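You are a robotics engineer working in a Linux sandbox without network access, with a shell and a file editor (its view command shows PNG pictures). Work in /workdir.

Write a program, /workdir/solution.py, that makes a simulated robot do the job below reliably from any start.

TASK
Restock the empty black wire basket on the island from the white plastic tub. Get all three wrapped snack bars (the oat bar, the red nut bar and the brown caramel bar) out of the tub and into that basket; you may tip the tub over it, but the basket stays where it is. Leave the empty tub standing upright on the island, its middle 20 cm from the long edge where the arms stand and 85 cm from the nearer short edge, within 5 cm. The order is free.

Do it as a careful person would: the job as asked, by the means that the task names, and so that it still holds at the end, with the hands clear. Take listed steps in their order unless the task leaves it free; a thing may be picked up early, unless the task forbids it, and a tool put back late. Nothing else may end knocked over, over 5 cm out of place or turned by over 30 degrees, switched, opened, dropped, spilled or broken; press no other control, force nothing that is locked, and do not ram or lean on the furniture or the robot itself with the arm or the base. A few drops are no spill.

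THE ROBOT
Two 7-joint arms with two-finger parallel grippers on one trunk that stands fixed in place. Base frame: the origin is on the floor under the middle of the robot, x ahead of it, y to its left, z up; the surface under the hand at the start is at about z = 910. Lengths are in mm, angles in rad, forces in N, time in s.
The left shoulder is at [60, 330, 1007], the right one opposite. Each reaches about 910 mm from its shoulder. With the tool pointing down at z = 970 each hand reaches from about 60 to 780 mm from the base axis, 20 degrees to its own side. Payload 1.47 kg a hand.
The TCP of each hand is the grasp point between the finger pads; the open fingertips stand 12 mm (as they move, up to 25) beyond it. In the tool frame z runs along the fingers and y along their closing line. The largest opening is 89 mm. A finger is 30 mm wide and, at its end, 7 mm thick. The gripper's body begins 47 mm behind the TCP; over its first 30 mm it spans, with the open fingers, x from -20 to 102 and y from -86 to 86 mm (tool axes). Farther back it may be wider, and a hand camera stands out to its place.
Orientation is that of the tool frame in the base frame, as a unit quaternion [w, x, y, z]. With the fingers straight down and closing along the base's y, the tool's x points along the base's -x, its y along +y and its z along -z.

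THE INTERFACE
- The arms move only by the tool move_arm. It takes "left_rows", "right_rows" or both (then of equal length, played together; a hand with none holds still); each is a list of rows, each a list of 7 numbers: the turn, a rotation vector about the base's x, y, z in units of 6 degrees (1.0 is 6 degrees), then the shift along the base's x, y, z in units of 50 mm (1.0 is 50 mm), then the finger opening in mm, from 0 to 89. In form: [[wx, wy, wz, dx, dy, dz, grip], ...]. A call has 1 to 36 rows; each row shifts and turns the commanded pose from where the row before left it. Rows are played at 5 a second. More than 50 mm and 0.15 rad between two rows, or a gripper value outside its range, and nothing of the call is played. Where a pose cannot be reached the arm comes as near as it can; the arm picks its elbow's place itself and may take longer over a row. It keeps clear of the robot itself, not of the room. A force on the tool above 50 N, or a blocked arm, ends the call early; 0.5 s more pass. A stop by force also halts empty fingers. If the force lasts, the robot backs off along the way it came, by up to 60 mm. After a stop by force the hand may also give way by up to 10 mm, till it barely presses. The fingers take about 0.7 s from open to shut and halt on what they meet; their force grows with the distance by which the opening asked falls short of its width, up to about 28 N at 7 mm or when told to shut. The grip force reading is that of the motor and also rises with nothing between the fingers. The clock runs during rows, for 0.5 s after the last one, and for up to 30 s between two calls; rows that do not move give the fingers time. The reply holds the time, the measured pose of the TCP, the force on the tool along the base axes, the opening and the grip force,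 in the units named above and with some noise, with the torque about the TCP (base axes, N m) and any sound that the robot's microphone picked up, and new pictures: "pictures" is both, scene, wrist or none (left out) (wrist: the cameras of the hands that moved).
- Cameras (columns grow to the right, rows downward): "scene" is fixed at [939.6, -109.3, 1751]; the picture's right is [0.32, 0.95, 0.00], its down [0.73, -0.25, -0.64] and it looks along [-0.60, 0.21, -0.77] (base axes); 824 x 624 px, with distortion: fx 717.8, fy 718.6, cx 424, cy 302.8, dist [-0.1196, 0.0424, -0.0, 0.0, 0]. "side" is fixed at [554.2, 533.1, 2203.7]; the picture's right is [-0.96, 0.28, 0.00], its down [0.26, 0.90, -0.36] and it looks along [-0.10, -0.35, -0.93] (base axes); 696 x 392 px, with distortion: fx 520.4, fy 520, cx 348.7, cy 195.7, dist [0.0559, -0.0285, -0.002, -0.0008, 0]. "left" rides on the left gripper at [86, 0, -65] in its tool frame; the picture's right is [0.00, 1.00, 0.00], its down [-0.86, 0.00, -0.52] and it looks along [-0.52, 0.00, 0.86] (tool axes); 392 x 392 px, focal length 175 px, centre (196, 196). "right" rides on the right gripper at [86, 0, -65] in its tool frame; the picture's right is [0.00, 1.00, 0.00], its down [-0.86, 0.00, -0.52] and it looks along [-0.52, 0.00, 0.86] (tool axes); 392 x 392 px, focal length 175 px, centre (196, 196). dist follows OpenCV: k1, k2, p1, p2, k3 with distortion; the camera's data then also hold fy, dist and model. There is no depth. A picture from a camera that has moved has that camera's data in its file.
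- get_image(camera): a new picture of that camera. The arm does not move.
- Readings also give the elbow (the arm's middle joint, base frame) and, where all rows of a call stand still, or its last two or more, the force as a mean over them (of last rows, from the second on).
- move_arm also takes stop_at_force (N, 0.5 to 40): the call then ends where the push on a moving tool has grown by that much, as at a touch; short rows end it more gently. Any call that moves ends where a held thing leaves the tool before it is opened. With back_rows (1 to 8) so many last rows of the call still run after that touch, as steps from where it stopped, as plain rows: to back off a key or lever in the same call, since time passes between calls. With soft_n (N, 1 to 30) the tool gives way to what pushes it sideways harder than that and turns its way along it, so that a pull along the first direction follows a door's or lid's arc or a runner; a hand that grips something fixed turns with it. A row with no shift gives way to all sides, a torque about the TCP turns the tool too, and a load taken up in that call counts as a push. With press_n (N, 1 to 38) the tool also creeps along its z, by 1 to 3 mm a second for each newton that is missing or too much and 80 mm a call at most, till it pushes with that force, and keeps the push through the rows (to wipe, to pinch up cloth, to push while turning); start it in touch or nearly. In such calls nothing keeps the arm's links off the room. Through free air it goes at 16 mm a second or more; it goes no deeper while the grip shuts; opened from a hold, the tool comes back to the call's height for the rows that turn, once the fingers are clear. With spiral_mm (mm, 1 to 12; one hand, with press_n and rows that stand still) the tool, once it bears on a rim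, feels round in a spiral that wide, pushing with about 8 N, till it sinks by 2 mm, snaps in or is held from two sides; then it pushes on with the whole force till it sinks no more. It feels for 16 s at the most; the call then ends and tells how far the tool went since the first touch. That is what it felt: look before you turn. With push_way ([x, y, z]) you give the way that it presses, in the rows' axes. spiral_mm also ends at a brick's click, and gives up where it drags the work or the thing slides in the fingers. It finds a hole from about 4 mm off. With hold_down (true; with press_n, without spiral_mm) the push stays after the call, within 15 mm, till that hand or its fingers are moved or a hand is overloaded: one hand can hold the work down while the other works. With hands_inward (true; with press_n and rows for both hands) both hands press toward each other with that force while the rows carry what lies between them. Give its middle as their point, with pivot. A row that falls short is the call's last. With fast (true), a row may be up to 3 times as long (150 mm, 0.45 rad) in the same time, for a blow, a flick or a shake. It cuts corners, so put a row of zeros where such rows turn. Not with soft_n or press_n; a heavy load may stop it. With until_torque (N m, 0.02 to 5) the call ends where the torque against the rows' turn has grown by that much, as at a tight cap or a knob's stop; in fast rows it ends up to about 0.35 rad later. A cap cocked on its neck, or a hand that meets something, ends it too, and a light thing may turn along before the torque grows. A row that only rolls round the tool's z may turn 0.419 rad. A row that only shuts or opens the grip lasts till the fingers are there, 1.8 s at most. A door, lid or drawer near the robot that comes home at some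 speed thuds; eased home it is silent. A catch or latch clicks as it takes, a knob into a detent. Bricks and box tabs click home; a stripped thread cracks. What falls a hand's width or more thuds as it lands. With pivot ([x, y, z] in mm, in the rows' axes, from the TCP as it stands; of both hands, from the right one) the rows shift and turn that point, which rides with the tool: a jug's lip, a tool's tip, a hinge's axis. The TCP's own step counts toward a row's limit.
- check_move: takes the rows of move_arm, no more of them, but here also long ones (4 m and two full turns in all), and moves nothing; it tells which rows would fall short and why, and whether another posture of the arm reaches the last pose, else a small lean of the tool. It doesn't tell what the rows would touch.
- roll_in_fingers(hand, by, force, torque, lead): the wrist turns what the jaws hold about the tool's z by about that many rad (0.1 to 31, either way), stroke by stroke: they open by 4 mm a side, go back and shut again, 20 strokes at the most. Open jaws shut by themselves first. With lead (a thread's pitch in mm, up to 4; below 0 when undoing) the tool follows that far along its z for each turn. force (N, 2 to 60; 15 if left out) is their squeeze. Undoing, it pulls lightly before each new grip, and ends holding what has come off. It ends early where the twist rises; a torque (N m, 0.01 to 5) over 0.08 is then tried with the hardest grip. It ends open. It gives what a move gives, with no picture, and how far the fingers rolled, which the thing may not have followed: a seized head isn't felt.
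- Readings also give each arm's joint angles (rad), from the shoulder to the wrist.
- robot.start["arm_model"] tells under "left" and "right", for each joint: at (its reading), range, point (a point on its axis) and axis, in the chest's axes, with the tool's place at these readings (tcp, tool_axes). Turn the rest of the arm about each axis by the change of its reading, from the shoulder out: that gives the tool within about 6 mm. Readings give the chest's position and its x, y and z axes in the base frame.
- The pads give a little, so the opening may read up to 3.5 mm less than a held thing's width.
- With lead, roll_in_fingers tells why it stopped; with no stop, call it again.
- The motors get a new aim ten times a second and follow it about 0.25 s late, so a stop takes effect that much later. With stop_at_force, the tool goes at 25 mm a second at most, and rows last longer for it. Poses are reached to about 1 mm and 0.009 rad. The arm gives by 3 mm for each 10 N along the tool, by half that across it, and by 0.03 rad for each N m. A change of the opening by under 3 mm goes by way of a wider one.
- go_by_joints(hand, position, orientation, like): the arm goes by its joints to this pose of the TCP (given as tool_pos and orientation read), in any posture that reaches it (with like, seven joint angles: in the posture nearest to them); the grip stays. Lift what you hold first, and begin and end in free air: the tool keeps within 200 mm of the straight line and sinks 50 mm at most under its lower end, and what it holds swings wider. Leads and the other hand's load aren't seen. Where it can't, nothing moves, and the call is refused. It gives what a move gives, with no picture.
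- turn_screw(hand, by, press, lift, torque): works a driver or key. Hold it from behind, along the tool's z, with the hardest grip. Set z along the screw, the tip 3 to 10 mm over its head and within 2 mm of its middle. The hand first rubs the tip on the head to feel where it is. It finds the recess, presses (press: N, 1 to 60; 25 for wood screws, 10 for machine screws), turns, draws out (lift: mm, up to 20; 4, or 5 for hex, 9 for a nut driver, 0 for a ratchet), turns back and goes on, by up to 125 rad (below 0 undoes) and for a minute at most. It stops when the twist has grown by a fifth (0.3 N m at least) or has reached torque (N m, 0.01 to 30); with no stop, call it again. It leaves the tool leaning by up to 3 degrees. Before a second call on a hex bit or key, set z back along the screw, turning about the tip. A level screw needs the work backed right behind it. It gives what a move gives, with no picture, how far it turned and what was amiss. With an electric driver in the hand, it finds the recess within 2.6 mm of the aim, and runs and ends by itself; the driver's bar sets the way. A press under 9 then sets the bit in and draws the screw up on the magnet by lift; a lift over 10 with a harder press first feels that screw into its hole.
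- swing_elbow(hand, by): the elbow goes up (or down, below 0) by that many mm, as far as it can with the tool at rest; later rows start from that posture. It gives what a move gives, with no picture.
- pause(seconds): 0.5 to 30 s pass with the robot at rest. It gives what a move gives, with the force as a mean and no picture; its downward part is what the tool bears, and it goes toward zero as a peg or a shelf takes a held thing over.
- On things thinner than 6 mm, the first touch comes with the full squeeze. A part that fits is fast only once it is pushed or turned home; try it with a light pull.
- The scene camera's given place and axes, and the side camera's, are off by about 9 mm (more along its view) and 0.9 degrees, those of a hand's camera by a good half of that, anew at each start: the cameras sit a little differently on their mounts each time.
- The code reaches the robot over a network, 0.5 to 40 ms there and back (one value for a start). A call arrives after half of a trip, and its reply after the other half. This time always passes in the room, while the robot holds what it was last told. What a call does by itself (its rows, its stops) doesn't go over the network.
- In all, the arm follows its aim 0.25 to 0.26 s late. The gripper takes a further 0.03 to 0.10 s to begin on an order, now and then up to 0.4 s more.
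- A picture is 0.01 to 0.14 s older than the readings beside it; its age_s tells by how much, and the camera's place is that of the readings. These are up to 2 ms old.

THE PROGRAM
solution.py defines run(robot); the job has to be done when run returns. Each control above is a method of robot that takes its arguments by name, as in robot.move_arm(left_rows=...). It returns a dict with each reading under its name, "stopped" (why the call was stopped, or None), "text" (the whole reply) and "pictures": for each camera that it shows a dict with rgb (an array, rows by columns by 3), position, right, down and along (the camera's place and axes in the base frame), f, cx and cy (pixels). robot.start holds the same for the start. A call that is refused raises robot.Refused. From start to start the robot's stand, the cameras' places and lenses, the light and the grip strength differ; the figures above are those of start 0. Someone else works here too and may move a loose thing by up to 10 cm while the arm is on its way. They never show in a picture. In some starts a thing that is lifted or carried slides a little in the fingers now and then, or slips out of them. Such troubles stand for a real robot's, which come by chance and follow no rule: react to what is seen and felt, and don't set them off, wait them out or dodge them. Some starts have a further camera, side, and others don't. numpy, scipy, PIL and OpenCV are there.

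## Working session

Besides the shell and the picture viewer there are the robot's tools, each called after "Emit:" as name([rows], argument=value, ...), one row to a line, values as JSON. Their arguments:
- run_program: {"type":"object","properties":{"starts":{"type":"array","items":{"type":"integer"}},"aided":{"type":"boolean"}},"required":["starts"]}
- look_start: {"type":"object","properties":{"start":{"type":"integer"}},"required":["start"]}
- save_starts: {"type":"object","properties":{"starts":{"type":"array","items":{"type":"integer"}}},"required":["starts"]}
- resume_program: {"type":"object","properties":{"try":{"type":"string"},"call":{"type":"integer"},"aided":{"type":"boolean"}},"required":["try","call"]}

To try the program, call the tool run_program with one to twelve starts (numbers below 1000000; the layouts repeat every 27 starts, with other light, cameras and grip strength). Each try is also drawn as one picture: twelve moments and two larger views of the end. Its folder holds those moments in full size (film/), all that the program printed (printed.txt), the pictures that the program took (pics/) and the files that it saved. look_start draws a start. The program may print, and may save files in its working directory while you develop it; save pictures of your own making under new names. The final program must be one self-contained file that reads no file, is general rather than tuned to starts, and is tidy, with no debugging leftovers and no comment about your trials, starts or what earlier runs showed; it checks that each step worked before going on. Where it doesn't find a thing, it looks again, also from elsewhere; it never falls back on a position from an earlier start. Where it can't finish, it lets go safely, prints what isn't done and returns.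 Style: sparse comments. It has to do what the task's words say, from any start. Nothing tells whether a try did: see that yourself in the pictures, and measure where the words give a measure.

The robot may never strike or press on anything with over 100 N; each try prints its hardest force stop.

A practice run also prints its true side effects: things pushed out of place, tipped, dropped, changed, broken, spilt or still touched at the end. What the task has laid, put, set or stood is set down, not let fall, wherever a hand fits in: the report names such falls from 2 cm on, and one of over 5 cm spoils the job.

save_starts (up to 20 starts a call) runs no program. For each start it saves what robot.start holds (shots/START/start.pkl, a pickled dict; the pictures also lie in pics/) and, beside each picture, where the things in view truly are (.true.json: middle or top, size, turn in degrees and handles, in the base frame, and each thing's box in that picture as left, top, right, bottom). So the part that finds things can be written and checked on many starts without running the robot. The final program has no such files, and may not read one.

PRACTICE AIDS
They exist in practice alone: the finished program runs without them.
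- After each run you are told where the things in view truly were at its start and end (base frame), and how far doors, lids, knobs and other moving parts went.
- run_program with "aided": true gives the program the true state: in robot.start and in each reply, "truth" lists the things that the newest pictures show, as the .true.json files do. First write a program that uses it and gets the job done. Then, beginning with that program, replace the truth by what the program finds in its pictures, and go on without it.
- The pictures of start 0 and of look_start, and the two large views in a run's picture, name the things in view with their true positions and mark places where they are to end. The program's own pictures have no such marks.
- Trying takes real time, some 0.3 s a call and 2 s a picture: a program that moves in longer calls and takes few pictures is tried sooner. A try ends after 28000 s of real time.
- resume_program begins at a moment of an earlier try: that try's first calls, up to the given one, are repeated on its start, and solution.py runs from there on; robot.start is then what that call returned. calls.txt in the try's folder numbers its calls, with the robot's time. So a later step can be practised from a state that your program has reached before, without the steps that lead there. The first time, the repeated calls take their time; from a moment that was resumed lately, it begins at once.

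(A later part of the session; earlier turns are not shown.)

View /tmp/extra.png

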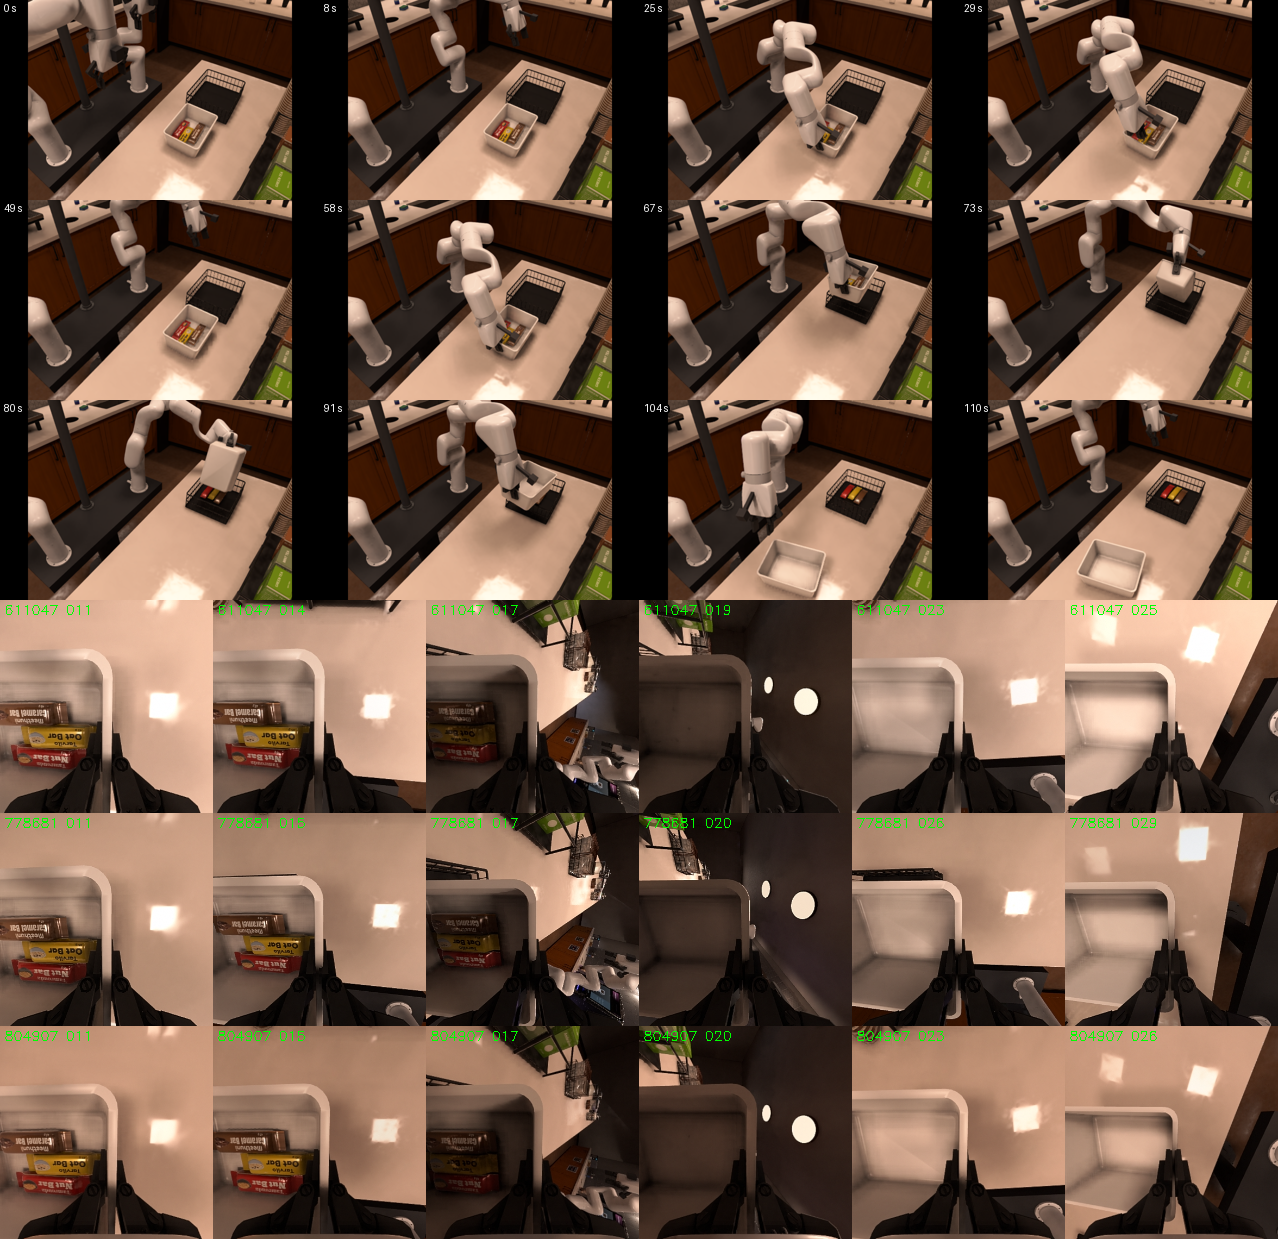

